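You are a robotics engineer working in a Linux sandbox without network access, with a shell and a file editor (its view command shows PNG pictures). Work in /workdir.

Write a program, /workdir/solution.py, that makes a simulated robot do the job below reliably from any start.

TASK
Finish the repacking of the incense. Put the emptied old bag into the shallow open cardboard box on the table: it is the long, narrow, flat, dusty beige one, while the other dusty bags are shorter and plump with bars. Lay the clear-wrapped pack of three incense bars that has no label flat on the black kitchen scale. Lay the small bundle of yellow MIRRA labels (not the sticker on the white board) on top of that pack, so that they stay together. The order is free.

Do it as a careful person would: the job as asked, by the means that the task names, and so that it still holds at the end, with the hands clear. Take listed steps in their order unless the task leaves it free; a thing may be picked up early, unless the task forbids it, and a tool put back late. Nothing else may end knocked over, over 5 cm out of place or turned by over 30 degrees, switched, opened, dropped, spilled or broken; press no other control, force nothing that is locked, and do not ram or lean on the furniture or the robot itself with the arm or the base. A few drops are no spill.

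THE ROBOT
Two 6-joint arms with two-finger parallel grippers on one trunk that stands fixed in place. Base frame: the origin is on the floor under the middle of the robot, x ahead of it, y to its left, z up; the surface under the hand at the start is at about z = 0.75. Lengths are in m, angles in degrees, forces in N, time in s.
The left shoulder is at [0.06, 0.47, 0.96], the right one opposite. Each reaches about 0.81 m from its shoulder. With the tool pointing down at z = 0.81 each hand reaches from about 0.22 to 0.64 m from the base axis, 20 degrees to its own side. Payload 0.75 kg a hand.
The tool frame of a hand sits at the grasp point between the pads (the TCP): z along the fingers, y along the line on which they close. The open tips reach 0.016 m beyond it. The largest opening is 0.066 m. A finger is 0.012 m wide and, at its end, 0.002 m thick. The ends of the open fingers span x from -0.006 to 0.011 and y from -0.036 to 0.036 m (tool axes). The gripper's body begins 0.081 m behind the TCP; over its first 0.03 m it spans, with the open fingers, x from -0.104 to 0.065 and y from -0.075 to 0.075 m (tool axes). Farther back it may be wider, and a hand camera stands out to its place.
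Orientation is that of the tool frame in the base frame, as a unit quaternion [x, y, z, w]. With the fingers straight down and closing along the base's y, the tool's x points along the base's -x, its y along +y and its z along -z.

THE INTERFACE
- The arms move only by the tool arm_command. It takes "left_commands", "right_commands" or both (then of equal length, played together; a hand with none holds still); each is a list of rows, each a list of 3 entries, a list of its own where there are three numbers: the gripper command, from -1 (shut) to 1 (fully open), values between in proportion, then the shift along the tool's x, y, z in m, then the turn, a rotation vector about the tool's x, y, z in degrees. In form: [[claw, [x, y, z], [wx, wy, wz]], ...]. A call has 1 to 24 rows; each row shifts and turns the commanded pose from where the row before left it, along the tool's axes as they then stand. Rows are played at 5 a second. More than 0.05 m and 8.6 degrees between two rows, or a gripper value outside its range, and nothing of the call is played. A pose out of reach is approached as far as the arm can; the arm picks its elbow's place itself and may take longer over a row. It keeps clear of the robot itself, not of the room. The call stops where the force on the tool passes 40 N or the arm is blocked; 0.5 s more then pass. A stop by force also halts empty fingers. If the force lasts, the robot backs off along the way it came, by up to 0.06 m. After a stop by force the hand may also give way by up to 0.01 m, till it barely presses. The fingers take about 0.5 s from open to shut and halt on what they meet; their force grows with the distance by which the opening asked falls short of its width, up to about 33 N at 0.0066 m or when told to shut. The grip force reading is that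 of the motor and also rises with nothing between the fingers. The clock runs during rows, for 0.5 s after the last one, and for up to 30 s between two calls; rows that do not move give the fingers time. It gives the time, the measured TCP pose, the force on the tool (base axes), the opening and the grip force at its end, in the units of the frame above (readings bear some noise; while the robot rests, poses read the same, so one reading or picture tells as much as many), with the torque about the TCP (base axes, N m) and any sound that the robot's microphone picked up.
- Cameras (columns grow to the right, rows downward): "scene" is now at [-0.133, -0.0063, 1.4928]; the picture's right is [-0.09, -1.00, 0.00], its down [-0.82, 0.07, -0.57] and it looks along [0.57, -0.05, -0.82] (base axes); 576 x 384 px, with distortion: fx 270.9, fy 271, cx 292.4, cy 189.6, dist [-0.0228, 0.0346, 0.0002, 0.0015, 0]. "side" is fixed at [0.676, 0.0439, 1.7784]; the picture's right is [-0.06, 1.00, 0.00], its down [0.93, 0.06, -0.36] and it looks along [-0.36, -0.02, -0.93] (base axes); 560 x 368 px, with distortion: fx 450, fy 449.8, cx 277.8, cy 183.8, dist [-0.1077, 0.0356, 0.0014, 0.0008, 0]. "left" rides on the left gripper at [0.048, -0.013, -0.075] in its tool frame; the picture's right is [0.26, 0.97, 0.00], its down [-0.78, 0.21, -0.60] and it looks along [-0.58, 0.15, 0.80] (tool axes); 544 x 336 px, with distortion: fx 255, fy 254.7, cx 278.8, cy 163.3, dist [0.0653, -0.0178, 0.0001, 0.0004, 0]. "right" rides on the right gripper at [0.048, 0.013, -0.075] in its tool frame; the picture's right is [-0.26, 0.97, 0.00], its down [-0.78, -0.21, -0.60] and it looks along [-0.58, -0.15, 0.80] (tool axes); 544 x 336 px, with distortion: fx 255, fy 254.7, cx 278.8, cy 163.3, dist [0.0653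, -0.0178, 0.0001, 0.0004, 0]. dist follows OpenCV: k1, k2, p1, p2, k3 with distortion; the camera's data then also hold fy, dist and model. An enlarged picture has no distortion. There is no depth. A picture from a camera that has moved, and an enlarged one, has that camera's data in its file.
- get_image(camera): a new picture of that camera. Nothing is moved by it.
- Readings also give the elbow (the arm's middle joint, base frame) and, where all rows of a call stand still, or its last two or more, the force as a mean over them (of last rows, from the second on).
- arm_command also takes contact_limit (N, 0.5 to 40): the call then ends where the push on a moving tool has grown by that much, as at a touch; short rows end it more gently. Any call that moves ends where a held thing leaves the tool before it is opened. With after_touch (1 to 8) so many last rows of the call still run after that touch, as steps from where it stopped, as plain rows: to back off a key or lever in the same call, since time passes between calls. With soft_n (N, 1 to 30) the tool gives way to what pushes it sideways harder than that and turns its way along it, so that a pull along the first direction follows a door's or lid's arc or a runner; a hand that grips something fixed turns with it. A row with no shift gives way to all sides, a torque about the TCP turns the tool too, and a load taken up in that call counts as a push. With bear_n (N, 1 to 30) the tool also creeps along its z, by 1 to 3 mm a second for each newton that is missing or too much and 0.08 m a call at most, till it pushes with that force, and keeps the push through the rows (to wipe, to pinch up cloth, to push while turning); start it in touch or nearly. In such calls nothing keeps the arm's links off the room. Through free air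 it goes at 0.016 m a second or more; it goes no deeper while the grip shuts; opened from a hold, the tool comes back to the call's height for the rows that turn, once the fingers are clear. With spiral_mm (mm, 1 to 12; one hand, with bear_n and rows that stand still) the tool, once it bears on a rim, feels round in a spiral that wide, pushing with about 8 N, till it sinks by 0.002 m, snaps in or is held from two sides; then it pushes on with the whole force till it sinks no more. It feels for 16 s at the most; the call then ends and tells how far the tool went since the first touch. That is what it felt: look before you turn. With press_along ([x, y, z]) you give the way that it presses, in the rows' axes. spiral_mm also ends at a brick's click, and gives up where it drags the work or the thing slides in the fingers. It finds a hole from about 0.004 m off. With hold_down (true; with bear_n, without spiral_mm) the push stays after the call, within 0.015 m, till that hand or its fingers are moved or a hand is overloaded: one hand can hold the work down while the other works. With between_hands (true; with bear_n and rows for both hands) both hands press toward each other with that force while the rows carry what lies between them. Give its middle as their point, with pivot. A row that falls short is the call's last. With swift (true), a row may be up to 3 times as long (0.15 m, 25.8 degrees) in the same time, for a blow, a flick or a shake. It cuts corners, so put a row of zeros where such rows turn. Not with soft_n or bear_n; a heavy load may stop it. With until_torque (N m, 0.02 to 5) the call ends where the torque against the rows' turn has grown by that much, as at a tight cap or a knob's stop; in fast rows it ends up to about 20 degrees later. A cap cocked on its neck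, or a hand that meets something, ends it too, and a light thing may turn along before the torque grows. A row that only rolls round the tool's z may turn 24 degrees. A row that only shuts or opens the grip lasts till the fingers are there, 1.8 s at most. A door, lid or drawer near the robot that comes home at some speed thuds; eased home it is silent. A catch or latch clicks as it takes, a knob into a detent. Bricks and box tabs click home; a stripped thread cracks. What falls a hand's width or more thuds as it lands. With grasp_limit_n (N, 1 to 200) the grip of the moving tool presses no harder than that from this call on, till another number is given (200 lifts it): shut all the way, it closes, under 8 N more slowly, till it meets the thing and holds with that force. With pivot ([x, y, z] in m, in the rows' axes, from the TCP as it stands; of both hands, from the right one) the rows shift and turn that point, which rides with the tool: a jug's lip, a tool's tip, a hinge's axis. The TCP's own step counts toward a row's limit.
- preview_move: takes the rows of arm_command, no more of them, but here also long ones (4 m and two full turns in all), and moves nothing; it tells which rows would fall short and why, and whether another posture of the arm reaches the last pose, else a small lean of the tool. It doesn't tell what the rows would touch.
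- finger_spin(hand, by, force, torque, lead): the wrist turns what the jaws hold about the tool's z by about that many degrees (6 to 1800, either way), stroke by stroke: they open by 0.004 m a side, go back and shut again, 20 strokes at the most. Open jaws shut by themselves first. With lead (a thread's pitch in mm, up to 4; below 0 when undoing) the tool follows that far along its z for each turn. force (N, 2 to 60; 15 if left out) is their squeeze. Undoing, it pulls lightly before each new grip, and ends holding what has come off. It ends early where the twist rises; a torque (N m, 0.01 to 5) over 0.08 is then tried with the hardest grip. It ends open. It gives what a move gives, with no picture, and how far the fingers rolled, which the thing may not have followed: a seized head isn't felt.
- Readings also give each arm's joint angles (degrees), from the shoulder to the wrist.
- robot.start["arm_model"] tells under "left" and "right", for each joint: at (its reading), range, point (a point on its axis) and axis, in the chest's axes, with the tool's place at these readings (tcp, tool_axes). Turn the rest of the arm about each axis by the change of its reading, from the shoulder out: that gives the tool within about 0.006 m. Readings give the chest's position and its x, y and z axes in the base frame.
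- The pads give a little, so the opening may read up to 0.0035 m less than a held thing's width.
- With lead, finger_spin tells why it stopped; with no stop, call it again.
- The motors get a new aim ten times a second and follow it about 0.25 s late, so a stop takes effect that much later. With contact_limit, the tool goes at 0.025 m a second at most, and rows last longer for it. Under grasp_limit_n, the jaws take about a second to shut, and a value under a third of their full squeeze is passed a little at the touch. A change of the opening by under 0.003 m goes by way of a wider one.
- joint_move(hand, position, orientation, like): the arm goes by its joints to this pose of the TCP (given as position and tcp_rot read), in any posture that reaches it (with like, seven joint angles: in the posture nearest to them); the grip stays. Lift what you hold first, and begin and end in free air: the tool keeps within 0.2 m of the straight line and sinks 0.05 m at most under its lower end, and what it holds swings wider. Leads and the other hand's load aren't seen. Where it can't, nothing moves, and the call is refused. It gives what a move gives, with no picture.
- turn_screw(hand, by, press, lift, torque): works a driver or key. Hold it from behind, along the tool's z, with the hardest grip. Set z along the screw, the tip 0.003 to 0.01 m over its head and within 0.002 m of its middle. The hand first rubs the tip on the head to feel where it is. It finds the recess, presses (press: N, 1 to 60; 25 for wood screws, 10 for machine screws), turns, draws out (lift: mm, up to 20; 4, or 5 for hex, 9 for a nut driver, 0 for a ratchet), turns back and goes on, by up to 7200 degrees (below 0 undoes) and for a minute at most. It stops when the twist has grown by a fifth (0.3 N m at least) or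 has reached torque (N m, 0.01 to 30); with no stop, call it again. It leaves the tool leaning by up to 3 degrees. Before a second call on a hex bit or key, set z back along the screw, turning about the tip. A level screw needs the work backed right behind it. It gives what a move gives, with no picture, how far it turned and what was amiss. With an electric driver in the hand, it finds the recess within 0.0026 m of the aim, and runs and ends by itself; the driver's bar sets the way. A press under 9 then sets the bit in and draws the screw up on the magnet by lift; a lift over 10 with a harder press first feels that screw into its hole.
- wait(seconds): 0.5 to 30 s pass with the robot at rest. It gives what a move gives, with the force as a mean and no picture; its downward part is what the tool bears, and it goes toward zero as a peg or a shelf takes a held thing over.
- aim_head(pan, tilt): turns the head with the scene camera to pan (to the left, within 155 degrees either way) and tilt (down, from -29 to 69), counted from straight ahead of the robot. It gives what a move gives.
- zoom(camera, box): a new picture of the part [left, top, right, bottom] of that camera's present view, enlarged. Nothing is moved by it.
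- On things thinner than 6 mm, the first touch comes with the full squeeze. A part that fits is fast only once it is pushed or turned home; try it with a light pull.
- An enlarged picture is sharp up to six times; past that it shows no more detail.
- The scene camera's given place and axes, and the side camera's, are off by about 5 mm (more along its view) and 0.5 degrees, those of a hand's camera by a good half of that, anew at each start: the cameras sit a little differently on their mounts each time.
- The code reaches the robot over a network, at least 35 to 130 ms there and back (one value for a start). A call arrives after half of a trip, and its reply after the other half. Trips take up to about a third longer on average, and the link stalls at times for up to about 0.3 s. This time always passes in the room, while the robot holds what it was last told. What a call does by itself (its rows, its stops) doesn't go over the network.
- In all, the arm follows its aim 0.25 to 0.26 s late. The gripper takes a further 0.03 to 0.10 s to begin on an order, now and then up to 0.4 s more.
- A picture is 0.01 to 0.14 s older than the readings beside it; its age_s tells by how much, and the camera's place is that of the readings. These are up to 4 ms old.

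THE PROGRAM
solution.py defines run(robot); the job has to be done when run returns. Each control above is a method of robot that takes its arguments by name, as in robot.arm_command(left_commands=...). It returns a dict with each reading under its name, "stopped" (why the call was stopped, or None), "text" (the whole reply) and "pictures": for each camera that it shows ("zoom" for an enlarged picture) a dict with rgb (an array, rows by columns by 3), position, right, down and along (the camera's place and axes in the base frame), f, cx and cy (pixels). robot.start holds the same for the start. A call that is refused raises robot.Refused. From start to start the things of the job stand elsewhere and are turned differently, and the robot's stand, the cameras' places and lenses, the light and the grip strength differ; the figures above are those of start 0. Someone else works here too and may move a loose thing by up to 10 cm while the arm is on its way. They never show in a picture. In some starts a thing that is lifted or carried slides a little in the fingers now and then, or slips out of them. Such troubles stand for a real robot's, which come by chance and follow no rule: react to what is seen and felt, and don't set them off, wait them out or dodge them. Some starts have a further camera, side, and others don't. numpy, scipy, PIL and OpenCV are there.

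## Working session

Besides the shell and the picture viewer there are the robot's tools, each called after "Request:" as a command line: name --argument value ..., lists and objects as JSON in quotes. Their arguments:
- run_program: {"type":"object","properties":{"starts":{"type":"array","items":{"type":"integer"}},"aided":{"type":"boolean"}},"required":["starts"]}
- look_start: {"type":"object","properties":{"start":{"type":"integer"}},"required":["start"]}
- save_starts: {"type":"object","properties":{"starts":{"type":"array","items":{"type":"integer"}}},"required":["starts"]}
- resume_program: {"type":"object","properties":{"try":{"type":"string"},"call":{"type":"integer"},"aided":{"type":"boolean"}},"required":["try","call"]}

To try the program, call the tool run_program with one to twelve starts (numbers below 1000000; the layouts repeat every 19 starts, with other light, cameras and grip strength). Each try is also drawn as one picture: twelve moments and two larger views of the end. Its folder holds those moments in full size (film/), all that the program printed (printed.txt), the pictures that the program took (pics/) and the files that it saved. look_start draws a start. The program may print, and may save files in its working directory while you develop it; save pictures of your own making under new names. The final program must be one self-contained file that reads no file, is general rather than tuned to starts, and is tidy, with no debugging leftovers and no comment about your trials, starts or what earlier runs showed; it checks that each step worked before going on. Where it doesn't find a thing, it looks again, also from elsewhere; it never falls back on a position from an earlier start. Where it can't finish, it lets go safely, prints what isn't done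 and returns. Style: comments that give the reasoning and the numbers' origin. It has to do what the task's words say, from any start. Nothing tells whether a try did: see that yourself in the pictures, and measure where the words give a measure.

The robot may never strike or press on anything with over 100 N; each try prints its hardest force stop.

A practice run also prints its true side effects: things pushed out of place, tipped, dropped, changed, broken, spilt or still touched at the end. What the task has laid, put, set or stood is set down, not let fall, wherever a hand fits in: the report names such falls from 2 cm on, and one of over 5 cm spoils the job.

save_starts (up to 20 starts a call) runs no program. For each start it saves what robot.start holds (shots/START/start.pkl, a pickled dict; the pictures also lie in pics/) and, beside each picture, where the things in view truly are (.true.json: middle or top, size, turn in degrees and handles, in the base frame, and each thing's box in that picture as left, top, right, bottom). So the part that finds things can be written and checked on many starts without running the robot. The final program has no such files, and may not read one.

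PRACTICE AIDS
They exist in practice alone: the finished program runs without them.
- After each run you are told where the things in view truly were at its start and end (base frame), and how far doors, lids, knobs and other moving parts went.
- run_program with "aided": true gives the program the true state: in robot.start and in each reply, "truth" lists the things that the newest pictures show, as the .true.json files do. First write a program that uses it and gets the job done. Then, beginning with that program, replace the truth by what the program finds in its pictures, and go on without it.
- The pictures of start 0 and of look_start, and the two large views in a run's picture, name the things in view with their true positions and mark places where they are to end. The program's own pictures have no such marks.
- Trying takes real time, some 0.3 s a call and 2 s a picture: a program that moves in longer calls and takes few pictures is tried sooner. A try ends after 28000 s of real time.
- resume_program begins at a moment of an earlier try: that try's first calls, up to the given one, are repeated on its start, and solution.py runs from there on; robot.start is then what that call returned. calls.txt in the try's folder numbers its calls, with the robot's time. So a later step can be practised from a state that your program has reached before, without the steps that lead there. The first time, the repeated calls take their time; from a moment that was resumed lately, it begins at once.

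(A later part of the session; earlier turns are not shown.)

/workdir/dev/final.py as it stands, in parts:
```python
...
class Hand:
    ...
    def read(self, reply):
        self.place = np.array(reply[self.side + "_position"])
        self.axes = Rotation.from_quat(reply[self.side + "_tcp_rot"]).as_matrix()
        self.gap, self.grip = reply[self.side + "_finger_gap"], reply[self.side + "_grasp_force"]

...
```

View /workdir/dev/sheet.png

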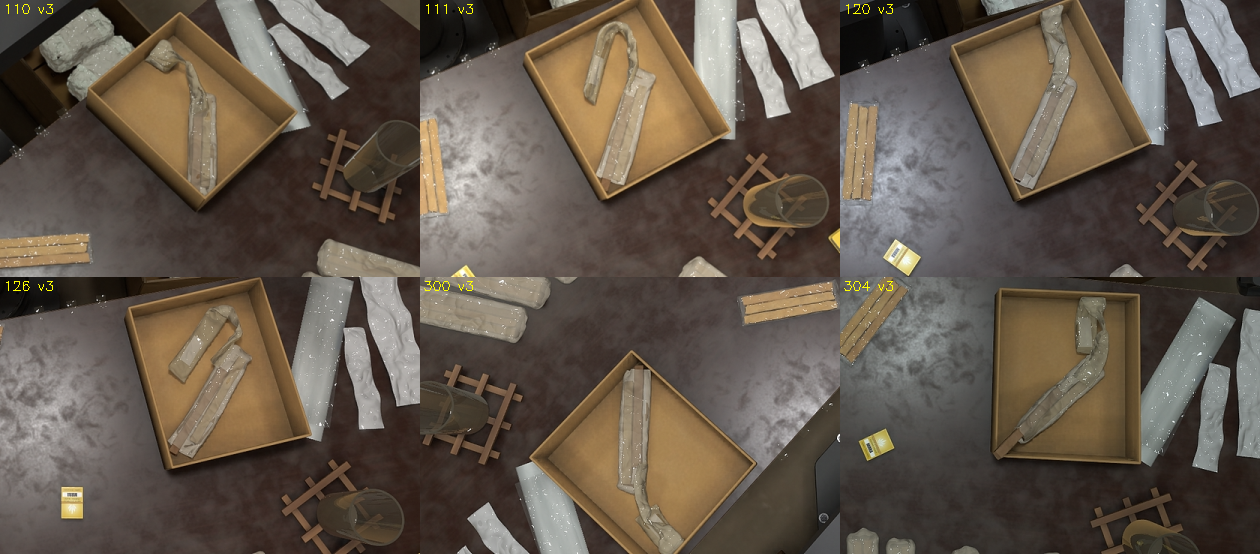

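```bash
cd /workdir; cat dev/final.py
```

```text
"""Finishes the repacking of the incense.

The job is a loop: park both arms, survey the table with the head camera, and do the first step
that the survey shows undone (pack onto the scale, labels onto the pack, empty bag into the box).
So each step is checked by the next survey, and what has slipped or been moved is done again.
Lengths are in m and angles in degrees, in the base frame.
"""
from collections import namedtuple

import cv2
import numpy as np
from scipy.spatial.transform import Rotation

TABLE = 0.75
UP = np.array([0.0, 0.0, 1.0])
OPEN = 0.066        # the gripper's largest opening
NOTHING = 0.0006    # shut fingers read less than this when empty
REACH_X = 0.72      # no hand gets to the table farther ahead than this
STEEPEST = 44       # leaning more, the gripper's body comes within 0.025 of the table
BAG_GAP = 0.054     # the bag is 0.04 wide, and the box stands close beside it
PINCH = 0.002       # the bag gathered into a fold is a little thicker, and is held with some 2 N
ATTEMPTS = 6        # for each step of the job

# Where a thing lies: its middle, the bearing of its long side and the height of its support.
Spot = namedtuple("Spot", "xy angle base")


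class Trouble(Exception):
    """A step cannot go on as planned: let go, look again and start it anew."""


class Stopped(Trouble):
    """The robot has cut a move short."""


# ---------------------------------------------------------------- plane geometry

def unit(angle):
    return np.array([np.cos(np.radians(angle)), np.sin(np.radians(angle))])


def bearing(vector):
    return np.degrees(np.arctan2(vector[1], vector[0]))


def wrap(angle, period=360.0):
    return (angle + period / 2) % period - period / 2


def offsets(xy, spot):
    """How far xy is from the middle of a spot, along and across it."""
    return np.abs([(xy - spot.xy) @ unit(spot.angle + turn) for turn in (0, 90)])


def covers(thing, spot, xy, margin=0.0):
    return bool(np.all(offsets(xy, spot) < np.array([thing.length, thing.width]) / 2 + margin))


# ---------------------------------------------------------------- seeing
# Colours are the logarithms of white-balanced pixel values: differences between channels are
# then free of the exposure, and g runs from 3.9 (the black scale) to 5.6 (clipped white).
# Each function below tells from 0 to 1 how much a colour looks like the thing, as against the
# dark red-brown table and the grey glare on it.

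def ramp(value, zero, one):
    return np.clip((value - zero) / (one - zero), 0, 1)


def cardboard(r, g, b):
    return ramp(g - b, 0.05, 0.33)


def tan(r, g, b):
    return ramp(g - b, -0.03, 0.25) * ramp(r - g, -0.1, 0.06) * ramp(g, 4.0, 4.6)


def beige(r, g, b):
    return ramp(g - b, -0.08, 0.14) * ramp(r - g, 0.2, 0.08) * ramp(g, 4.3, 4.9)


def black(r, g, b):
    return ramp(b - r, -0.12, 0.1) * ramp(g, 4.6, 4.1)


def yellow(r, g, b):
    """The labels are glossy: where they mirror the lamp they are white instead."""
    hue = ramp(g - b - 0.6 * np.abs(r - g), 0.12, 0.36)
    return np.maximum(hue, ramp(g, 5.25, 5.5)) * ramp(g, 4.1, 4.5)


# The sizes are those of what a camera sees (of the pack: the bars without their clear wrap).
# Marks up to "fleck" wide are overlooked: print, glints, or the pack lying on the scale.
# "least" is the score that counts as found, about half of what the thing gets in plain view.
Thing = namedtuple("Thing", "name length width height colour fleck least")
PACK = Thing("pack", 0.152, 0.044, 0.012, tan, 0.011, 0.27)
LABELS = Thing("labels", 0.048, 0.034, 0.011, yellow, 0.011, 0.27)
SCALE = Thing("scale", 0.22, 0.17, 0.018, black, 0.065, 0.22)
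BOX = Thing("box", 0.26, 0.22, 0.07, cardboard, 0.065, 0.22)
BAG = Thing("empty bag", 0.30, 0.036, 0.005, beige, 0.011, 0.19)


def tones(picture):
    """Log colours; the blur and the 15 added keep the grain of dark pixels down."""
    return np.log(cv2.blur(picture["rgb"], (3, 3)) + np.float32(15))


def colour_cast(picture):
    """A camera's tint, taking a wide view to be grey on the whole, bar its darkest pixels."""
    pixels = tones(picture).reshape(-1, 3)[::7]
    pixels = pixels[pixels[:, 1] >= min(3.6, np.median(pixels[:, 1]))]
    return np.median(pixels - pixels[:, 1:2], axis=0)


def project(picture, points):
    """Pixel columns and rows of points. Rays far outside of the view are clipped, or the lens
    model would fold them back in; its tangential terms are under a pixel and left out."""
    offset = np.asarray(points, np.float32) - np.float32(picture["position"])
    depth = np.maximum(offset @ np.float32(picture["along"]), 1e-3)
    x = np.clip(offset @ np.float32(picture["right"]) / depth, -1.7, 1.7)
    y = np.clip(offset @ np.float32(picture["down"]) / depth, -1.2, 1.2)
    k1, k2 = map(float, picture.get("dist", (0, 0))[:2])
    square = x * x + y * y
    scale = picture["f"] * (1 + k1 * square + k2 * square * square)
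    return picture["cx"] + scale * x, picture["cy"] + scale * y


def overhead(pictures, centre, reach, level, step):
    """A square of the plane z = level as seen from above (x along the columns, y along the
    rows): its three colour maps, and a map of where the pictures cover it."""
    count = round(reach / step)
    ticks = np.arange(-count, count + 1) * step
    points = np.dstack(np.broadcast_arrays(centre[0] + ticks, centre[1] + ticks[:, None], level))
    view, seen = np.zeros(points.shape, np.float32), np.zeros(points.shape[:2], np.float32)
    for picture in pictures:
        u, v = map(np.float32, project(picture, points))
        rows, columns = picture["rgb"].shape[:2]
        inside = (u > 0) & (u < columns - 1) & (v > 0) & (v < rows - 1)
        view[inside] = cv2.remap(picture["tones"], u, v, cv2.INTER_LINEAR)[inside]
        seen[inside] = 1
    return view.transpose(2, 0, 1), seen


def odd_cells(length, step):
    return 2 * round((length / step - 1) / 2) + 1


def outline_scores(layers, thing, step, span):
    """For each place within span cells of the middle: how well an upright rectangle of the
    thing's size is evenly filled with its colour and free of it in a strip along each side."""
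    length, width, strip = (odd_cells(size, step) for size in (thing.length, thing.width, 0.012))
    middle = len(layers) // 2

    def means(size, dx=0, dy=0):
        rows, columns = (slice(middle + d - span, middle + d + span + 1) for d in (dy, dx))
        seen, first, second = cv2.blur(layers, size)[rows, columns].transpose(2, 0, 1)
        return seen, first / np.maximum(seen, 1e-3), second / np.maximum(seen, 1e-3)

    share, inside, squares = means((length, width))
    strips = [means((length, strip), dy=sign * (width + strip) // 2) for sign in (-1, 1)]
    strips += [means((strip, width), dx=sign * (length + strip) // 2) for sign in (-1, 1)]
    # A hand's camera cuts off the near end of a long thing, so one strip may be out of view.
    shown = np.array([seen > 0.25 for seen, _, _ in strips])
    edges = np.where(shown, [inside - outside for _, outside, _ in strips], 0.7 * inside)
    unevenness = np.sqrt(np.maximum(squares - inside ** 2, 0))
    scores = 0.7 * edges.mean(axis=0) + 0.3 * edges.min(axis=0) - 0.5 * unevenness
    return np.where((share > 0.4) & (shown.sum(axis=0) >= 3), scores, 0)


def best_outline(pictures, thing, near, reach, angles, step):
    """The score and spot of the best fit of the thing's top within reach of a given spot."""
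    size = reach + np.hypot(thing.length, thing.width) / 2 + 0.012
    colours, seen = overhead(pictures, near.xy, size, near.base + thing.height, step)
    likeness = thing.colour(*colours) * seen
    if thing is BOX:
        # Its walls widen the outline differently at rim and floor; common to both is its plan.
        floor, _ = overhead(pictures, near.xy, size, near.base, step)
        likeness = np.minimum(likeness, thing.colour(*floor))
    disc = cv2.getStructuringElement(cv2.MORPH_ELLIPSE, (odd_cells(thing.fleck, step),) * 2)
    likeness = cv2.morphologyEx(likeness, cv2.MORPH_CLOSE, disc)
    layers = np.dstack([seen, seen * likeness, seen * likeness ** 2])
    middle, span = len(seen) // 2, round(reach / step)
    along, across = np.meshgrid(*[np.arange(-span, span + 1) * step] * 2)
    fits = []
    for angle in angles:
        turn = cv2.getRotationMatrix2D((middle, middle), float(angle), 1)
        scores = outline_scores(cv2.warpAffine(layers, turn, seen.shape), thing, step, span)
        places = near.xy + along[..., None] * unit(angle) + across[..., None] * unit(angle + 90)
        scores = cv2.GaussianBlur(np.float32(scores * (places[..., 0] < REACH_X)), (0, 0),
                                  max(0.0015 / step, 0.5))
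        peak = np.unravel_index(scores.argmax(), scores.shape)
        fits.append((scores[peak], Spot(places[peak], wrap(angle, 180), near.base)))
    return max(fits, key=lambda fit: fit[0])


def fit(pictures, thing, near, reach, turn):
    """A coarse search on 4 mm cells, within reach and turn of near, and a fine one after it."""
    pitch = {LABELS: 15, BAG: 4}.get(thing, 6)  # a turn that moves the ends by about a centimetre
    angles = near.angle + np.arange(-turn, turn + 1, pitch)
    _, spot = best_outline(pictures, thing, near, reach, angles, 0.004)
    angles = spot.angle + pitch * np.linspace(-0.75, 0.75, 7)
    step = 0.001 if thing.length < 0.2 else 0.002
    return best_outline(pictures, thing, spot, 0.008, angles, step)


def find(pictures, thing, near=None, reach=0.5):
    """The thing's spot, or None: anywhere on the table, or within reach and 30 degrees of near."""
    anywhere = Spot(np.array([0.5, 0.0]), 0.0, TABLE)
    score, spot = fit(pictures, thing, near or anywhere, reach, 30 if near else 90)
    return spot if score > thing.least else None


def pan_of(pictures, scale):
    """The weighing surface. The pale display takes up one end of the scale, 0.083 from its
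    middle, which puts the middle of the free surface 0.018 toward the other end."""
    top = scale.base + SCALE.height
    angle = wrap(max(scale.angle, scale.angle + 180,
                     key=lambda angle: paleness(pictures, scale.xy - 0.083 * unit(angle), top)))
    return Spot(scale.xy + 0.018 * unit(angle), angle, top)


def stretch_in_box(pictures, box):
    """The length of the longest patch in the box's opening that is not cardboard, and whether
    that patch is ringed by cardboard, which it is not if it lies across the rim."""
    step = 0.002
    (_, g, b), seen = overhead(pictures, box.xy, 0.2, box.base + BOX.height, step)
    ticks = (np.arange(len(seen)) - len(seen) // 2) * step
    axes = np.column_stack([unit(box.angle), unit(box.angle + 90)])
    cells = np.dstack(np.meshgrid(ticks, ticks)) @ axes
    inset = np.min(np.array([BOX.length, BOX.width]) / 2 - np.abs(cells), axis=2)
    opening = (inset > 0.012) & (seen > 0)
    if not opening.any():
        return 0.0, False
    # The bag has about half of the cardboard's excess of green over blue.
    dull = np.uint8(g - b < 0.72 * np.median((g - b)[opening]))
    _, regions = cv2.connectedComponents(cv2.morphologyEx(dull, cv2.MORPH_OPEN, np.ones((3, 3))))
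    beyond = np.isin(regions, regions[inset < -0.012]) & (regions > 0)
    inside = cv2.morphologyEx(np.uint8(opening & (regions > 0)), cv2.MORPH_CLOSE, np.ones((9, 9)))
    patches, _ = cv2.findContours(inside, cv2.RETR_EXTERNAL, cv2.CHAIN_APPROX_SIMPLE)
    length = step * max((max(cv2.minAreaRect(patch)[1]) for patch in patches), default=0)
    return length, not (beyond & (inset > 0.03)).any()


def paleness(pictures, xy, level):
    """How light a patch of 0.024 square is; blue tells best against the red-brown table."""
    colours, _ = overhead(pictures, xy, 0.012, level, 0.002)
    return colours[2].mean()


class Eyes:
    """Takes white-balanced pictures."""

    def __init__(self, robot):
        self.robot = robot
        self.casts = {name: colour_cast(picture)
                      for name, picture in robot.start["pictures"].items()}
        robot.aim_head(pan=0, tilt=50)  # at the middle of what the arms can reach
        self.head = self.snapshot("scene")

    def balanced(self, picture, camera):
        return dict(picture, tones=tones(picture) - self.casts[camera])

    def snapshot(self, camera):
        return self.balanced(self.robot.get_image(camera=camera)["pictures"][camera], camera)

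    def survey(self):
        """Three enlarged head pictures side by side, with about 1.2 mm of table to a pixel."""
        size = np.array(self.head["rgb"].shape[1::-1])
        half = size * self.head["f"] / 800 / 2
        tiles = []
        for y in (0.35, 0.0, -0.35):
            middle = np.clip(project(self.head, [0.48, y, TABLE]), half, size - half)
            box = [int(edge) for edge in (*(middle - half), *(middle + half))]
            reply = self.robot.zoom(camera="scene", box=box)
            tiles.append(self.balanced(reply["pictures"]["zoom"], "scene"))
        return tiles


# ---------------------------------------------------------------- moving
# A hand's attitude is a heading, square to the line on which the fingers close, and a tilt of
# the fingers from straight down toward that heading. Tilting brings the wrist back within reach
# and keeps both fingertips at one height.

def tool_axes(heading, tilt):
    y = np.append(unit(heading + 90), 0.0)
    z = np.append(np.sin(np.radians(tilt)) * unit(heading), -np.cos(np.radians(tilt)))
    return np.column_stack([np.cross(y, z), y, z])


def tcp_at(xy, z, heading, tilt):
    """The TCP that puts the fingertips over xy with their lowest edge at z. They end 0.016
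    beyond the TCP and span 0.0025 +- 0.0085 along the tool's x."""
    axes = tool_axes(heading, tilt)
    return np.append(xy, z + 0.0085 * abs(axes[2, 0])) - 0.016 * axes[:, 2] - 0.0025 * axes[:, 0]


class Hand:
    """Queues rows for one arm, and keeps its commanded pose (aim) and its last readings."""

    def __init__(self, robot, side):
        self.robot, self.side = robot, side
        self.sign = 1 if side == "left" else -1
        self.shoulder = np.array([0.06, 0.47 * self.sign, 0.96])
        self.parking = np.array([0.30, 0.45 * self.sign, 1.08])
        self.claw, self.rows = 1.0, []
        self.wary = False  # from a stop till the next parking
        self.read(robot.start)
        self.rebase()

    def read(self, reply):
        self.place = np.array(reply[self.side + "_position"])
        self.axes = Rotation.from_quat(reply[self.side + "_tcp_rot"]).as_matrix()
        self.gap, self.grip = reply[self.side + "_finger_gap"], reply[self.side + "_grasp_force"]

    def rebase(self):
        """Takes the measured pose as the commanded one, as the robot does after a stop."""
        self.aim, self.aim_axes = self.place.copy(), self.axes.copy()
        self.heading = wrap(bearing(self.axes[:2, 1]) - 90 + 45 * self.sign) - 45 * self.sign
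        lean = self.axes[:2, 2] @ unit(self.heading)
        self.tilt = np.degrees(np.arctan2(lean, -self.axes[2, 2]))
< truncated lines 321-581 >
...houlder.
BAG_WAY = [(-0.02, -0.05, 0.09, 0, 0, 37),
           (-0.038, -0.03, 0.16, 15, 0, 37),
           (-0.032, 0.04, 0.16, 38, 0, 37),
           (0.055, 0.075, 0.16, 46, 18, 37),
           (0.105, 0.10, 0.14, 36, 18, 31),
           (0.155, 0.13, 0.09, 14, 12, 21),
           (0.21, 0.17, 0.05, -20, 0, 12)]


class Job:
    def __init__(self, robot):
        self.left, self.right = Hand(robot, "left"), Hand(robot, "right")
        self.eyes = Eyes(robot)
        self.pictures, self.spots, self.troubles = [], {}, 0
        self.left_error = None  # how far beside its readings the left hand was found, at the bag
        self.full_bag = None    # the place and paleness of the one that lies on the empty bag

    def clear_hands(self):
        """Lets go of everything and parks both arms; tells whether they got there."""
        for turn in (0, 0, 0, 25, -25):
            try:
                for hand in (self.left, self.right):
                    let_go(hand)
                    if turn and hand.wary:
                        free_wrist(hand, turn)
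                park(self.left, self.right)
                return True
            except (Trouble, self.left.robot.Refused) as trouble:
                print(f"Trouble in drawing the arms back: {trouble}")
        return False

    def survey(self):
        self.pictures, self.spots = self.eyes.survey(), {}

    def views(self):
        """The survey first; then, for what glare or an arm may hide in it, each hand's camera
        from two places high over the table."""
        yield self.pictures
        for hand in (self.right, self.left):
            pictures = []
            for y in (0.25, 0.0):
                hand.to(np.array([0.30, y * hand.sign, 1.04]), 0.0, 0.0)
                play(hand)
                pictures.append(self.eyes.snapshot(hand.side))
            park(hand)
            yield from ([picture] for picture in pictures)

    def search(self, thing):
        supports = {PACK: [SCALE], LABELS: [SCALE, PACK]}.get(thing, [])
        supports = [(support, self.locate(support)) for support in supports]
        for pictures in self.views():
            spot = find(pictures, thing)
            if spot:
                # Seen at a slant, a raised thing seems farther off: try it on each support.
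                for support, under in supports:
                    top = under.base + support.height
                    raised = find(pictures, thing, spot._replace(base=top), 0.04)
                    if raised and covers(support, under, raised.xy):
                        spot = raised
                return spot
        return None

    def locate(self, thing):
        """Where a thing lay at the last survey, and on what."""
        if thing not in self.spots:
            self.spots[thing] = self.search(thing)
        if self.spots[thing] is None:
            raise Trouble(f"no {thing.name} to be seen anywhere")
        return self.spots[thing]

    def sight(self, hand, thing, near):
        """The thing as the hand's own camera sees it. That camera shares the arm's error of up
        to 0.03, so the result is right for this hand in this posture.

        From so close, the error in height changes the thing's size: three heights are tried,
        with a bias to the nominal one. The hand's shadow pales the colours, and there is little
        to mistake the thing for, so a lower score will do than in a search of the whole table."""
        pictures = [self.eyes.snapshot(hand.side)]
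        fits = [fit(pictures, thing, near._replace(base=near.base + rise), 0.06, 30)
                for rise in (0.0, 0.008, -0.008)]
        score, spot = max(fits, key=lambda fit: fit[0] - 5 * abs(fit[1].base - near.base))
        if score < 0.6 * thing.least:
            raise Trouble(f"no {thing.name} to be seen from the hand")
        return spot._replace(base=near.base)

    def close_in(self, hand, thing, spot, heading):
        """Hovers just over the thing and follows it, until a look finds it where it was aimed."""
        for _ in range(4):
            tilt = max(hand.tilt, hand.least_tilt(spot.xy, spot.base + 0.05, heading))
            hover(hand, spot.xy, spot.base, heading, tilt, 0.028)
            seen = self.sight(hand, thing, spot)
            along, across = offsets(seen.xy, spot._replace(angle=heading))
            turn = wrap(seen.angle - spot.angle, 180)
            if along < 0.02 and across < 0.008 and abs(turn) < (12 if thing is LABELS else 7):
                return seen
            if np.hypot(along, across) > 0.04:
                break  # too far to follow this close to the table
            spot, heading = seen, heading + turn
        raise Trouble(f"someone has moved the {thing.name}")

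    def dither(self):
        """0, 1 or -1, changing after each trouble, so that the next look and grip differ."""
        return (0, 1, -1)[self.troubles % 3]

    def pick(self, hand, thing, spot):
        """Lifts a thing. Returns how far ahead of its middle the fingers hold it, and the shift
        from where the head's camera puts a place to where this hand finds it."""
        # Beside the narrow pack the fingers would sink past its top and take it along.
        on_pack = thing is LABELS and covers(PACK, self.locate(PACK), spot.xy)
        grasp = choose_grasp(hand, thing, spot, self.locate(PACK).angle if on_pack else None)
        hand.set_gap(OPEN)
        hover(hand, spot.xy, spot.base, grasp.heading, grasp.tilt, 0.085 + 0.02 * self.dither())
        far = self.sight(hand, thing, spot)
        seen = self.close_in(hand, thing, far, grasp.heading + wrap(far.angle - spot.angle, 180))
        shift = (far if thing is PACK else seen).xy - spot.xy  # close by, one end is out of view
        ahead = 0.12 * thing.length * self.dither()
        xy = seen.xy + ahead * unit(hand.heading) + 0.004 * self.dither() * unit(hand.heading + 90)
        hand.set_gap(grasp.across + 0.024)
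        insist(land, hand, xy, seen.base)
        if on_pack:
            lift_off(hand, 0.003)
        insist(shut, hand, grasp.across - 0.005, grasp.across + 0.009)  # the pack's wrap adds 0.005
        hand.to(hand.aim + 0.055 * UP, rows=2)
        play(hand)
        if hand.gap < grasp.across - 0.005:
            raise Trouble(f"the {thing.name} slipped out of the fingers")
        # A greater shift than arm and cameras can account for means that the thing was moved.
        return ahead, shift * (np.linalg.norm(shift) < 0.035)

    def hand_over(self, thing, spot):
        """If only the left hand reaches the thing, it lays it down within the right one's reach,
        on the free patch of table that is nearest to both. Tells whether it did."""
        tilts = [choose_grasp(hand, thing, spot).tilt for hand in (self.left, self.right)]
        if tilts[1] <= max(tilts[0], STEEPEST):
            return False
        others = [(other, self.locate(other)) for other in (SCALE, BOX, PACK) if other is not thing]
        bag = find(self.pictures, BAG)
        others += [(BAG, bag)] if bag else []
        places = np.mgrid[0.38:0.6:0.02, -0.2:0.2:0.02].reshape(2, -1).T
        room = thing.length / 2 + 0.04  # for the thing and the open fingers
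        free = [xy for xy in places if not any(covers(*other, xy, room) for other in others)]
        if not free:
            raise Trouble(f"there is no room to hand the {thing.name} over")
        xy = min(free, key=lambda xy: np.hypot(xy[0] - 0.06, abs(xy[1]) + 0.47))
        self.pick(self.left, thing, spot)
        put(self.left, Spot(xy, self.left.radial(xy) + 45, TABLE))  # out of the forearm's line
        return True

    def pack_is_on_scale(self):
        pan = pan_of(self.pictures, self.locate(SCALE))
        return np.linalg.norm(self.locate(PACK).xy - pan.xy) < 0.03

    def lay_pack(self):
        """The pack goes on the pan at 60 degrees to the scale's length: so it lies within the
        scale's width and points 0.03 past the tare key beside the display."""
        pack, pan = self.locate(PACK), pan_of(self.pictures, self.locate(SCALE))
        if not self.hand_over(PACK, pack):
            ahead, shift = self.pick(self.right, PACK, pack)
            radial = self.right.radial(pan.xy)
            turns = [wrap(pan.angle + turn - radial, 180) for turn in (60, -60)]
            heading = radial + min(turns, key=abs)
            put(self.right, Spot(pan.xy + shift + ahead * unit(heading), heading, pan.base))

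    def labels_are_on_pack(self):
        """Their middle must be over the inner half of the pack's width, well within its ends."""
        along, across = offsets(self.locate(LABELS).xy, self.locate(PACK))
        return along < 0.045 and across < 0.012

    def lay_labels(self):
        labels, pack, hand = self.locate(LABELS), self.locate(PACK), self.right
        top = pack.base + PACK.height
        if self.hand_over(LABELS, labels):
            return
        if covers(PACK, pack, labels.xy):
            # They only lie off its middle; over so short a way the arm's error stays the same.
            ahead, shift = self.pick(hand, LABELS, labels)
            put(hand, Spot(pack.xy + shift + ahead * unit(hand.heading), hand.heading, top))
            return
        # Held labels hide the pack from the camera. So sight it beforehand, in the posture in
        # which they will be put down.
        radial = hand.radial(pack.xy)
        heading = radial + wrap(pack.angle - radial, 180)
        hover(hand, pack.xy, top, heading, choose_grasp(hand, LABELS, labels).tilt, 0.028)
        seen = self.sight(hand, PACK, pack)
        heading += wrap(seen.angle - heading, 180)
        hand.to(hand.aim + 0.07 * UP)
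        self.pick(hand, LABELS, labels)
        put(hand, Spot(seen.xy, heading, top))

    def bag_is_in_box(self):
        """Folds and the near wall may hide nearly half of it. But if something lies on the rim,
        that must be the full bag, which begins 0.24 from the empty one's near end."""
        length, ringed = stretch_in_box(self.pictures, self.locate(BOX))
        return length > (0.17 if ringed else 0.24)

    def pinch_bag(self, bag):
        """Pinches the flat bag up off the table. A paper slip lies in it up to its middle, and a
        full bag lies on it from 0.09 ahead of there: the fingers take the bare film between."""
        hand, first = self.left, self.left_error is None
        aimed = bag.xy + (0.043 + 0.005 * self.dither()) * unit(bag.angle)
        hover(hand, aimed, TABLE, *pinch_attitude(hand, aimed, bag.angle), 0.10)
        for close in (False, True):
            try:
                seen = self.sight(hand, BAG, bag)
            except Trouble:
                # A pinch leaves creases that break up its outline; the arm's error still holds.
                if self.left_error is None:
                    raise
                seen = bag._replace(xy=bag.xy + self.left_error)
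            if np.linalg.norm(seen.xy - bag.xy) > 0.045:
                raise Trouble("someone has moved the empty bag")
            # Its far end is seen at a flat angle, which about doubles the lengthwise error.
            ahead, aside = unit(seen.angle), unit(seen.angle + 90)
            self.left_error = (((seen.xy - aimed) @ aside) * aside
                               + 0.5 * ((seen.xy - bag.xy) @ ahead) * ahead)
            if not close:
                xy = aimed + self.left_error
                hand.set_gap(BAG_GAP)
                hand.tips_to(xy, TABLE + 0.03, *pinch_attitude(hand, xy, seen.angle))
                play(hand)
        insist(land, hand, aimed + self.left_error, TABLE)
        lift_off(hand, 0.005 if first else 0.003)
        for gap in (0.006, PINCH):  # in two steps, as the fingers overshoot a long one
            hand.set_gap(gap)
            hand.stay(3)
            play(hand)
        if hand.gap > 0.005:
            raise Trouble("what the fingers hold is too thick for an empty bag")
        grip = hand.grip
        hand.to(hand.aim + 0.048 * UP, step=0.012)
        play(hand)
        if max(grip, hand.grip) < 0.4:  # twice the noise of that reading
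            raise Trouble("the fingers have missed the film")

    def stow_bag(self):
        """Draws the bag over the rim at 0.1 m/s, so that it does not swing, and lays it down."""
        hand, box = self.left, self.locate(BOX)
        if stretch_in_box(self.pictures, box)[0] > 0.08:
            raise Trouble("it lies across the rim, where a new pinch would drag the box along")
        bag = self.locate(BAG)
        axis = bag.angle + wrap(box.angle - bag.angle, 180)
        side = np.sign((box.xy - bag.xy) @ unit(axis + 90))
        back, inward = -unit(axis), side * unit(axis + 90)
        if self.full_bag is None:
            xy = bag.xy + 0.22 * unit(bag.angle) - 0.03 * inward
            self.full_bag = xy, paleness(self.pictures, xy, TABLE + 0.01)
        self.pinch_bag(bag)
        heading, tilt = hand.heading, hand.tilt
        corner = box.xy + self.left_error - 0.123 * back - 0.103 * inward
        for along, across, height, turn, dip, most in BAG_WAY:
            xy, aim = corner + along * back + across * inward, heading - side * turn
            lean = max(min(tilt + dip, most), hand.least_tilt(xy, TABLE + height, aim))
            hand.tips_to(xy, TABLE + height, aim, lean, step=0.02)
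            play(hand)
        hand.to(hand.aim - 0.02 * UP, step=0.01)
        hand.stay()
        hand.set_gap(0.03)
        hand.stay(3)
        hand.to(hand.aim + 0.11 * UP, rows=3)
        play(hand)

    def full_bag_has_moved(self):
        """Even in the lamp's glare, the bare table is a fifth darker than a bag."""
        xy, before = self.full_bag
        return paleness(self.pictures, xy, TABLE + 0.01) < before - 0.1


def holds(check):
    """A check that cannot be made, because a thing is not to be seen, has not been passed."""
    try:
        return check()
    except Trouble:
        return False


def run(robot):
    job = Job(robot)
    steps = {"laying the pack on the scale": (job.pack_is_on_scale, job.lay_pack),
             "laying the labels on the pack": (job.labels_are_on_pack, job.lay_labels),
             "putting the empty bag into the box": (job.bag_is_in_box, job.stow_bag)}
    attempts = dict.fromkeys(steps, 0)
    undone = list(steps)
    while job.clear_hands():
        job.survey()
        undone = [name for name, (check, _) in steps.items() if not holds(check)]
        name = next((name for name in undone if attempts[name] < ATTEMPTS), None)
        if name is None:
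            break
        attempts[name] += 1
        try:
            steps[name][1]()
        except Trouble as trouble:
            job.troubles += 1
            print(f"Trouble in {name}: {trouble}")
    print(f"Not done: {'; '.join(undone)}." if undone else "All three steps are done.")
    if job.full_bag and job.full_bag_has_moved():
        print("Out of place: the full bag that clung to the empty one has been dragged along.")
```

```bash
cd /workdir; sed -n 318,590p dev/final.py
```

```text
        lean = self.axes[:2, 2] @ unit(self.heading)
        self.tilt = np.degrees(np.arctan2(lean, -self.axes[2, 2]))

    def radial(self, xy):
        return bearing(xy - self.shoulder[:2])

    def least_tilt(self, xy, z, heading):
        """The wrist lies 0.2 behind the TCP and gets 0.606 from the shoulder on a stretched
        arm; 0.584 leaves the elbow bent and room for small corrections."""
        for tilt in range(70):
            wrist = tcp_at(xy, z, heading, tilt) - 0.2 * tool_axes(heading, tilt)[:, 2]
            if np.linalg.norm(wrist - self.shoulder) < 0.584:
                return tilt
        return 70

    def to(self, place, heading=None, tilt=None, step=0.048, rows=1):
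        """Queues a straight move of the TCP in rows within the limits of 0.05 and 8.6 degrees."""
        heading = self.heading if heading is None else heading
        tilt = self.tilt if tilt is None else tilt
        swing = np.hypot(heading - self.heading, tilt - self.tilt)
        step = min(step, 0.012) if self.wary else step
        way = max(np.linalg.norm(place - self.aim), swing / 8 * 0.048)
        count = int(np.ceil(max(rows, way / step)))
        start, end = [*self.aim, self.heading, self.tilt], [*place, heading, tilt]
        for pose in np.linspace(start, end, count + 1)[1:]:
            change = Rotation.from_matrix(self.aim_axes.T @ tool_axes(*pose[3:]))
            turn = change.as_rotvec(degrees=True)
            turn *= 8.5 / max(np.linalg.norm(turn), 8.5)
            shift = self.aim_axes.T @ (pose[:3] - self.aim)
            self.rows.append([self.claw, shift.tolist(), turn.tolist()])
            self.aim = pose[:3]
            self.aim_axes = self.aim_axes @ Rotation.from_rotvec(turn, degrees=True).as_matrix()
        self.heading, self.tilt = heading, tilt

    def tips_to(self, xy, z, heading=None, tilt=None, **pace):
        heading = self.heading if heading is None else heading
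        tilt = self.tilt if tilt is None else tilt
        self.to(tcp_at(xy, z, heading, tilt), heading, tilt, **pace)

    def set_gap(self, gap):
        """The opening for the rows queued from now on."""
        self.claw = float(np.clip(2 * gap / OPEN - 1, -1, 1))

    def stay(self, rows=1):
        self.rows += [[self.claw, [0, 0, 0], [0, 0, 0]]] * rows


def play(*hands, **options):
    """Plays the queued rows of the hands together, 24 to a call."""
    robot = hands[0].robot
    count = max(len(hand.rows) for hand in hands)
    queues = {}
    for hand in hands:
        hand.stay(count - len(hand.rows))
        queues[hand.side + "_commands"], hand.rows = hand.rows, []
    for first in range(0, count, 24):
        try:
            part = {key: rows[first:first + 24] for key, rows in queues.items()}
            reply = robot.arm_command(**part, **options)
            stopped = reply["stopped"]
            if not stopped and "out of reach" in reply["text"]:
                stopped = "a pose was out of reach"
        except robot.Refused as refusal:
            reply, stopped = robot.wait(seconds=0.5), str(refusal)
        for hand in hands:
            hand.read(reply)
            if stopped:
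                hand.rebase()
                hand.wary = True
        if stopped:
            raise Stopped(stopped)


def insist(move, *arguments):
    """Makes a move, and takes it up again slowly from where it is stopped: the force is reckoned
    from the motors, so friction alone may stop it. The stop keeps a real push to about 40 N."""
    for spare in (3, 2, 1, 0):
        try:
            return move(*arguments)
        except Stopped:
            if not spare:
                raise


def rise(hand, height):
    """Straight up, leaning more only where the reach calls for it."""
    if hand.aim[2] < TABLE + height:
        tilt = max(hand.tilt, hand.least_tilt(hand.aim[:2], TABLE + height - 0.01, hand.heading))
        hand.to(np.append(hand.aim[:2], TABLE + height), tilt=tilt)


def park_by_joints(hand):
    """After a stop the commanded pose is known only to 0.02; this move names it outright, and
    asks for the usual posture: elbow up, forearm not rolled, wrist bent down."""
    hand.read(hand.robot.joint_move(hand=hand.side, position=hand.parking.tolist(),
                                    orientation=[0, 1, 0, 0], like=[0, -20, 0, 100, 0, 90, 0]))
    hand.aim, hand.aim_axes, hand.heading, hand.tilt = hand.parking, tool_axes(0, 0), 0.0, 0.0
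    hand.wary = False


def park(*hands):
    """Up over the box's rim, then out to the sides, clear of the head camera's view."""
    for hand in hands:
        rise(hand, 0.16)
        hand.set_gap(OPEN)
        hand.to(hand.parking, 0.0, 0.0)
    play(*hands)
    for hand in hands:
        if hand.wary:
            park_by_joints(hand)


def free_wrist(hand, turn):
    """A wrist that has come into line with the forearm gets out only by a turn, and may flip
    over in it. So the arm goes home by its joints, from high up, as that way may sink by 0.05."""
    hand.to(hand.aim, hand.heading + turn)
    rise(hand, 0.22)
    play(hand)
    park_by_joints(hand)


def hover(hand, xy, base, heading, tilt, height):
    """Comes down along the fingers to where the hand's camera has xy in view. Always from above:
    on the way up, friction leaves the arm as much as 0.025 under its aim."""
    for above in (height + 0.04, height):
        back = xy - np.tan(np.radians(tilt)) * (above - 0.014) * unit(heading)
        lean = max(tilt, hand.least_tilt(back, base + above, heading))
        hand.tips_to(back, base + above, heading, lean)
    play(hand)


def feel_down(hand, expected):
    """Lowers the hand till it is borne, about where its TCP is expected to stop; then eases off.

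    The arm's readings are up to 0.01 off in height, and friction keeps it up to 0.01 above its
    aim. So it is borne when it lags by more than that (some 8 N) and a step does not move it."""
    while hand.aim[2] > expected - 0.035:
        before = hand.place[2]
        hand.to(hand.aim - (0.005 if before < expected + 0.04 else 0.012) * UP)
        play(hand)
        if before - hand.place[2] < 0.001 and hand.place[2] - hand.aim[2] > 0.013:
            break
    hand.to(np.append(hand.aim[:2], hand.place[2] + 0.001))


def land(hand, xy, base):
    """Sets the fingertips down on a surface, allowing for the sideways lag of the move before."""
    lag = np.clip((hand.place - hand.aim)[:2], -0.005, 0.005)
    floor = tcp_at(xy - lag, base, hand.heading, hand.tilt)
    hand.to(floor + 0.022 * UP)
    hand.to(floor - 0.009 * UP, step=0.011)
    play(hand)
    feel_down(hand, floor[2])


def lift_off(hand, height):
    """Takes the fingertips a few mm off what they rest on, so that they neither drag it nor trap
    film under them as they shut. Going up, the arm sticks and then jumps; so it comes back from
    above, where friction halts it some 7 mm over its aim."""
    level = hand.place[2] + height
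    hand.to(np.append(hand.aim[:2], level + 0.035), rows=2)
    hand.stay()
    hand.to(np.append(hand.aim[:2], level - 0.007), rows=4)
    play(hand)
    if hand.place[2] > level + 0.0015:
        hand.to(hand.aim - (hand.place[2] - level) * UP)
        play(hand)
    hand.to(np.append(hand.aim[:2], hand.place[2] + 0.006))  # the middle of the friction's range


def shut(hand, narrowest, widest):
    """Shuts the fingers and checks by their gap that they hold the right thing."""
    hand.set_gap(0)
    hand.stay()
    play(hand)
    if not narrowest < hand.gap < widest:
        raise Trouble(f"the fingers closed to {hand.gap:.4f}, which is not the thing's width")


def release(hand):
    """Opens by 8 mm a side, which leaves the neighbours alone, and rises straight up. Pinched
    film needs its whole width to spring back and come off the fingers."""
    hand.set_gap(hand.gap + 0.016 if hand.gap > 0.005 else BAG_GAP)
    hand.stay(2)
    hand.to(hand.aim + 0.045 * UP, rows=2)
    play(hand)


def put(hand, goal):
    """Carries the held thing to goal and sets it down, at the tilt at which it was picked up.

    Loaded, the arm hangs 0.02 under its aim. That leaves the thing 0.02 over the goal's surface:
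    enough to clear it, and no great fall if it should slip."""
    start = hand.aim[:2] - tcp_at((0, 0), 0, hand.heading, hand.tilt)[:2]
    # Turn early, as far as the reach allows: nearer to the shoulder a leaning hand comes into
    # line with the forearm, and the wrist would have to flip over.
    via = start + (goal.xy - start) / 4
    headings = np.linspace(goal.angle, hand.heading, 5)[:-1]
    heading = next((heading for heading in headings
                    if hand.least_tilt(via, goal.base + 0.046, heading) <= hand.tilt), headings[-1])
    hand.tips_to(via, goal.base + 0.046, heading)
    hand.tips_to(goal.xy, goal.base + 0.04, goal.angle)
    rest = tcp_at(goal.xy, goal.base, hand.heading, hand.tilt)
    hand.to(rest + 0.012 * UP, rows=2)
    play(hand)
    hand.to(rest - np.append(np.clip((hand.place - hand.aim)[:2], -0.006, 0.006), 0.006), rows=2)
    play(hand)
    feel_down(hand, rest[2])
    release(hand)


def let_go(hand):
    """After trouble: sets down what the hand may still hold, and opens it."""
    if hand.claw < -0.85:
        try:
            if hand.gap > NOTHING:
                feel_down(hand, tcp_at((0, 0), TABLE, hand.heading, hand.tilt)[2])
        finally:
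            release(hand)


Grasp = namedtuple("Grasp", "cost heading tilt across")


def choose_grasp(hand, thing, spot, closing=None):
    """The most upright grasp across a side that fits between the fingers with room to spare.
    The narrow side is preferred, unless the fingers are to close along a given bearing. A
    slightly skew grasp will do, as the fingers square it."""
    radial = hand.radial(spot.xy)
    grasps = []
    for quarter in range(4):
        across = thing.length if quarter % 2 else thing.width
        off = wrap(spot.angle + 90 * quarter - radial)
        if across < OPEN - 0.01 and abs(off) < 100:
            for skew in (0, 7, 14):
                heading = radial + off - np.sign(off) * skew
                tilt = max(hand.least_tilt(spot.xy, spot.base + z, heading) for z in (0, 0.06))
                cost = tilt + 0.05 * abs(off) + 10 * (quarter % 2) + 0.6 * skew
                if closing is not None:
                    cost += abs(wrap(heading + 90 - closing, 180))
                grasps.append(Grasp(cost, heading, tilt, across))
    return min(grasps)


def pinch_attitude(hand, xy, angle):
    """Heading and tilt for pinching the bag beside the box. Leaning over 33 degrees, the gripper's
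    rail would come down on the rim; turning a little toward the shoulder's line saves tilt."""
    for skew in (0, 5, 10, 15, 20):
        heading = angle + np.clip(hand.radial(xy) - angle, -skew, skew)
        tilt = hand.least_tilt(xy, TABLE + 0.03, heading)
        if tilt <= 30:
            break
    return heading, max(tilt, 12)


# ---------------------------------------------------------------- the job

# The fingertips' way with the bag, from the box's far corner on the bag's side: distance back
# along the box and across it, height over the table, and the hand's turn, extra tilt and greatest
# tilt. A full bag may cling to the far end, 0.05 from the fingers and 0.04 wide; it must clear the
# 0.07 wall or it drags the box. So the way rises outside of that corner, rounds it and sinks along
# the box's diagonal, the only line as long as the bag. The greatest tilt keeps the wrist bent by
# 15 degrees as the hand nears the shoulder.
BAG_WAY = [(-0.02, -0.05, 0.09, 0, 0, 37),
           (-0.038, -0.03, 0.16, 15, 0, 37),
           (-0.032, 0.04, 0.16, 38, 0, 37),
           (0.055, 0.075, 0.16, 46, 18, 37),
           (0.105, 0.10, 0.14, 36, 18, 31),
           (0.155, 0.13, 0.09, 14, 12, 21),
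           (0.21, 0.17, 0.05, -20, 0, 12)]


class Job:
```

```bash
cd /workdir; cp dev/final.py dev/final_v7.py; python - <<'E'
import re
p='dev/final.py'; s=open(p).read()
s=s.replace("""           (-0.038, -0.03, 0.16, 15, 0, 37),
           (-0.032, 0.04, 0.16, 38, 0, 37),
           (0.055, 0.075, 0.16, 46, 18, 37),
           (0.105, 0.10, 0.14, 36, 18, 31),
           (0.155, 0.13, 0.09, 14, 12, 21),""","""           (-0.038, -0.03, 0.155, 15, 0, 37),
           (-0.032, 0.04, 0.16, 38, 0, 37),
           (0.055, 0.075, 0.15, 46, 18, 37),
           (0.105, 0.10, 0.12, 36, 18, 31),
           (0.155, 0.13, 0.085, 14, 12, 21),""")
s=s.replace("# 15 degrees as the hand nears the shoulder.","# over 20 degrees as the hand nears the shoulder.")
open(p,'w').write(s)
E
cp dev/final.py solution.py; python -c "import solution"; awk 'length>100' solution.py
```

```text
(no output)
```

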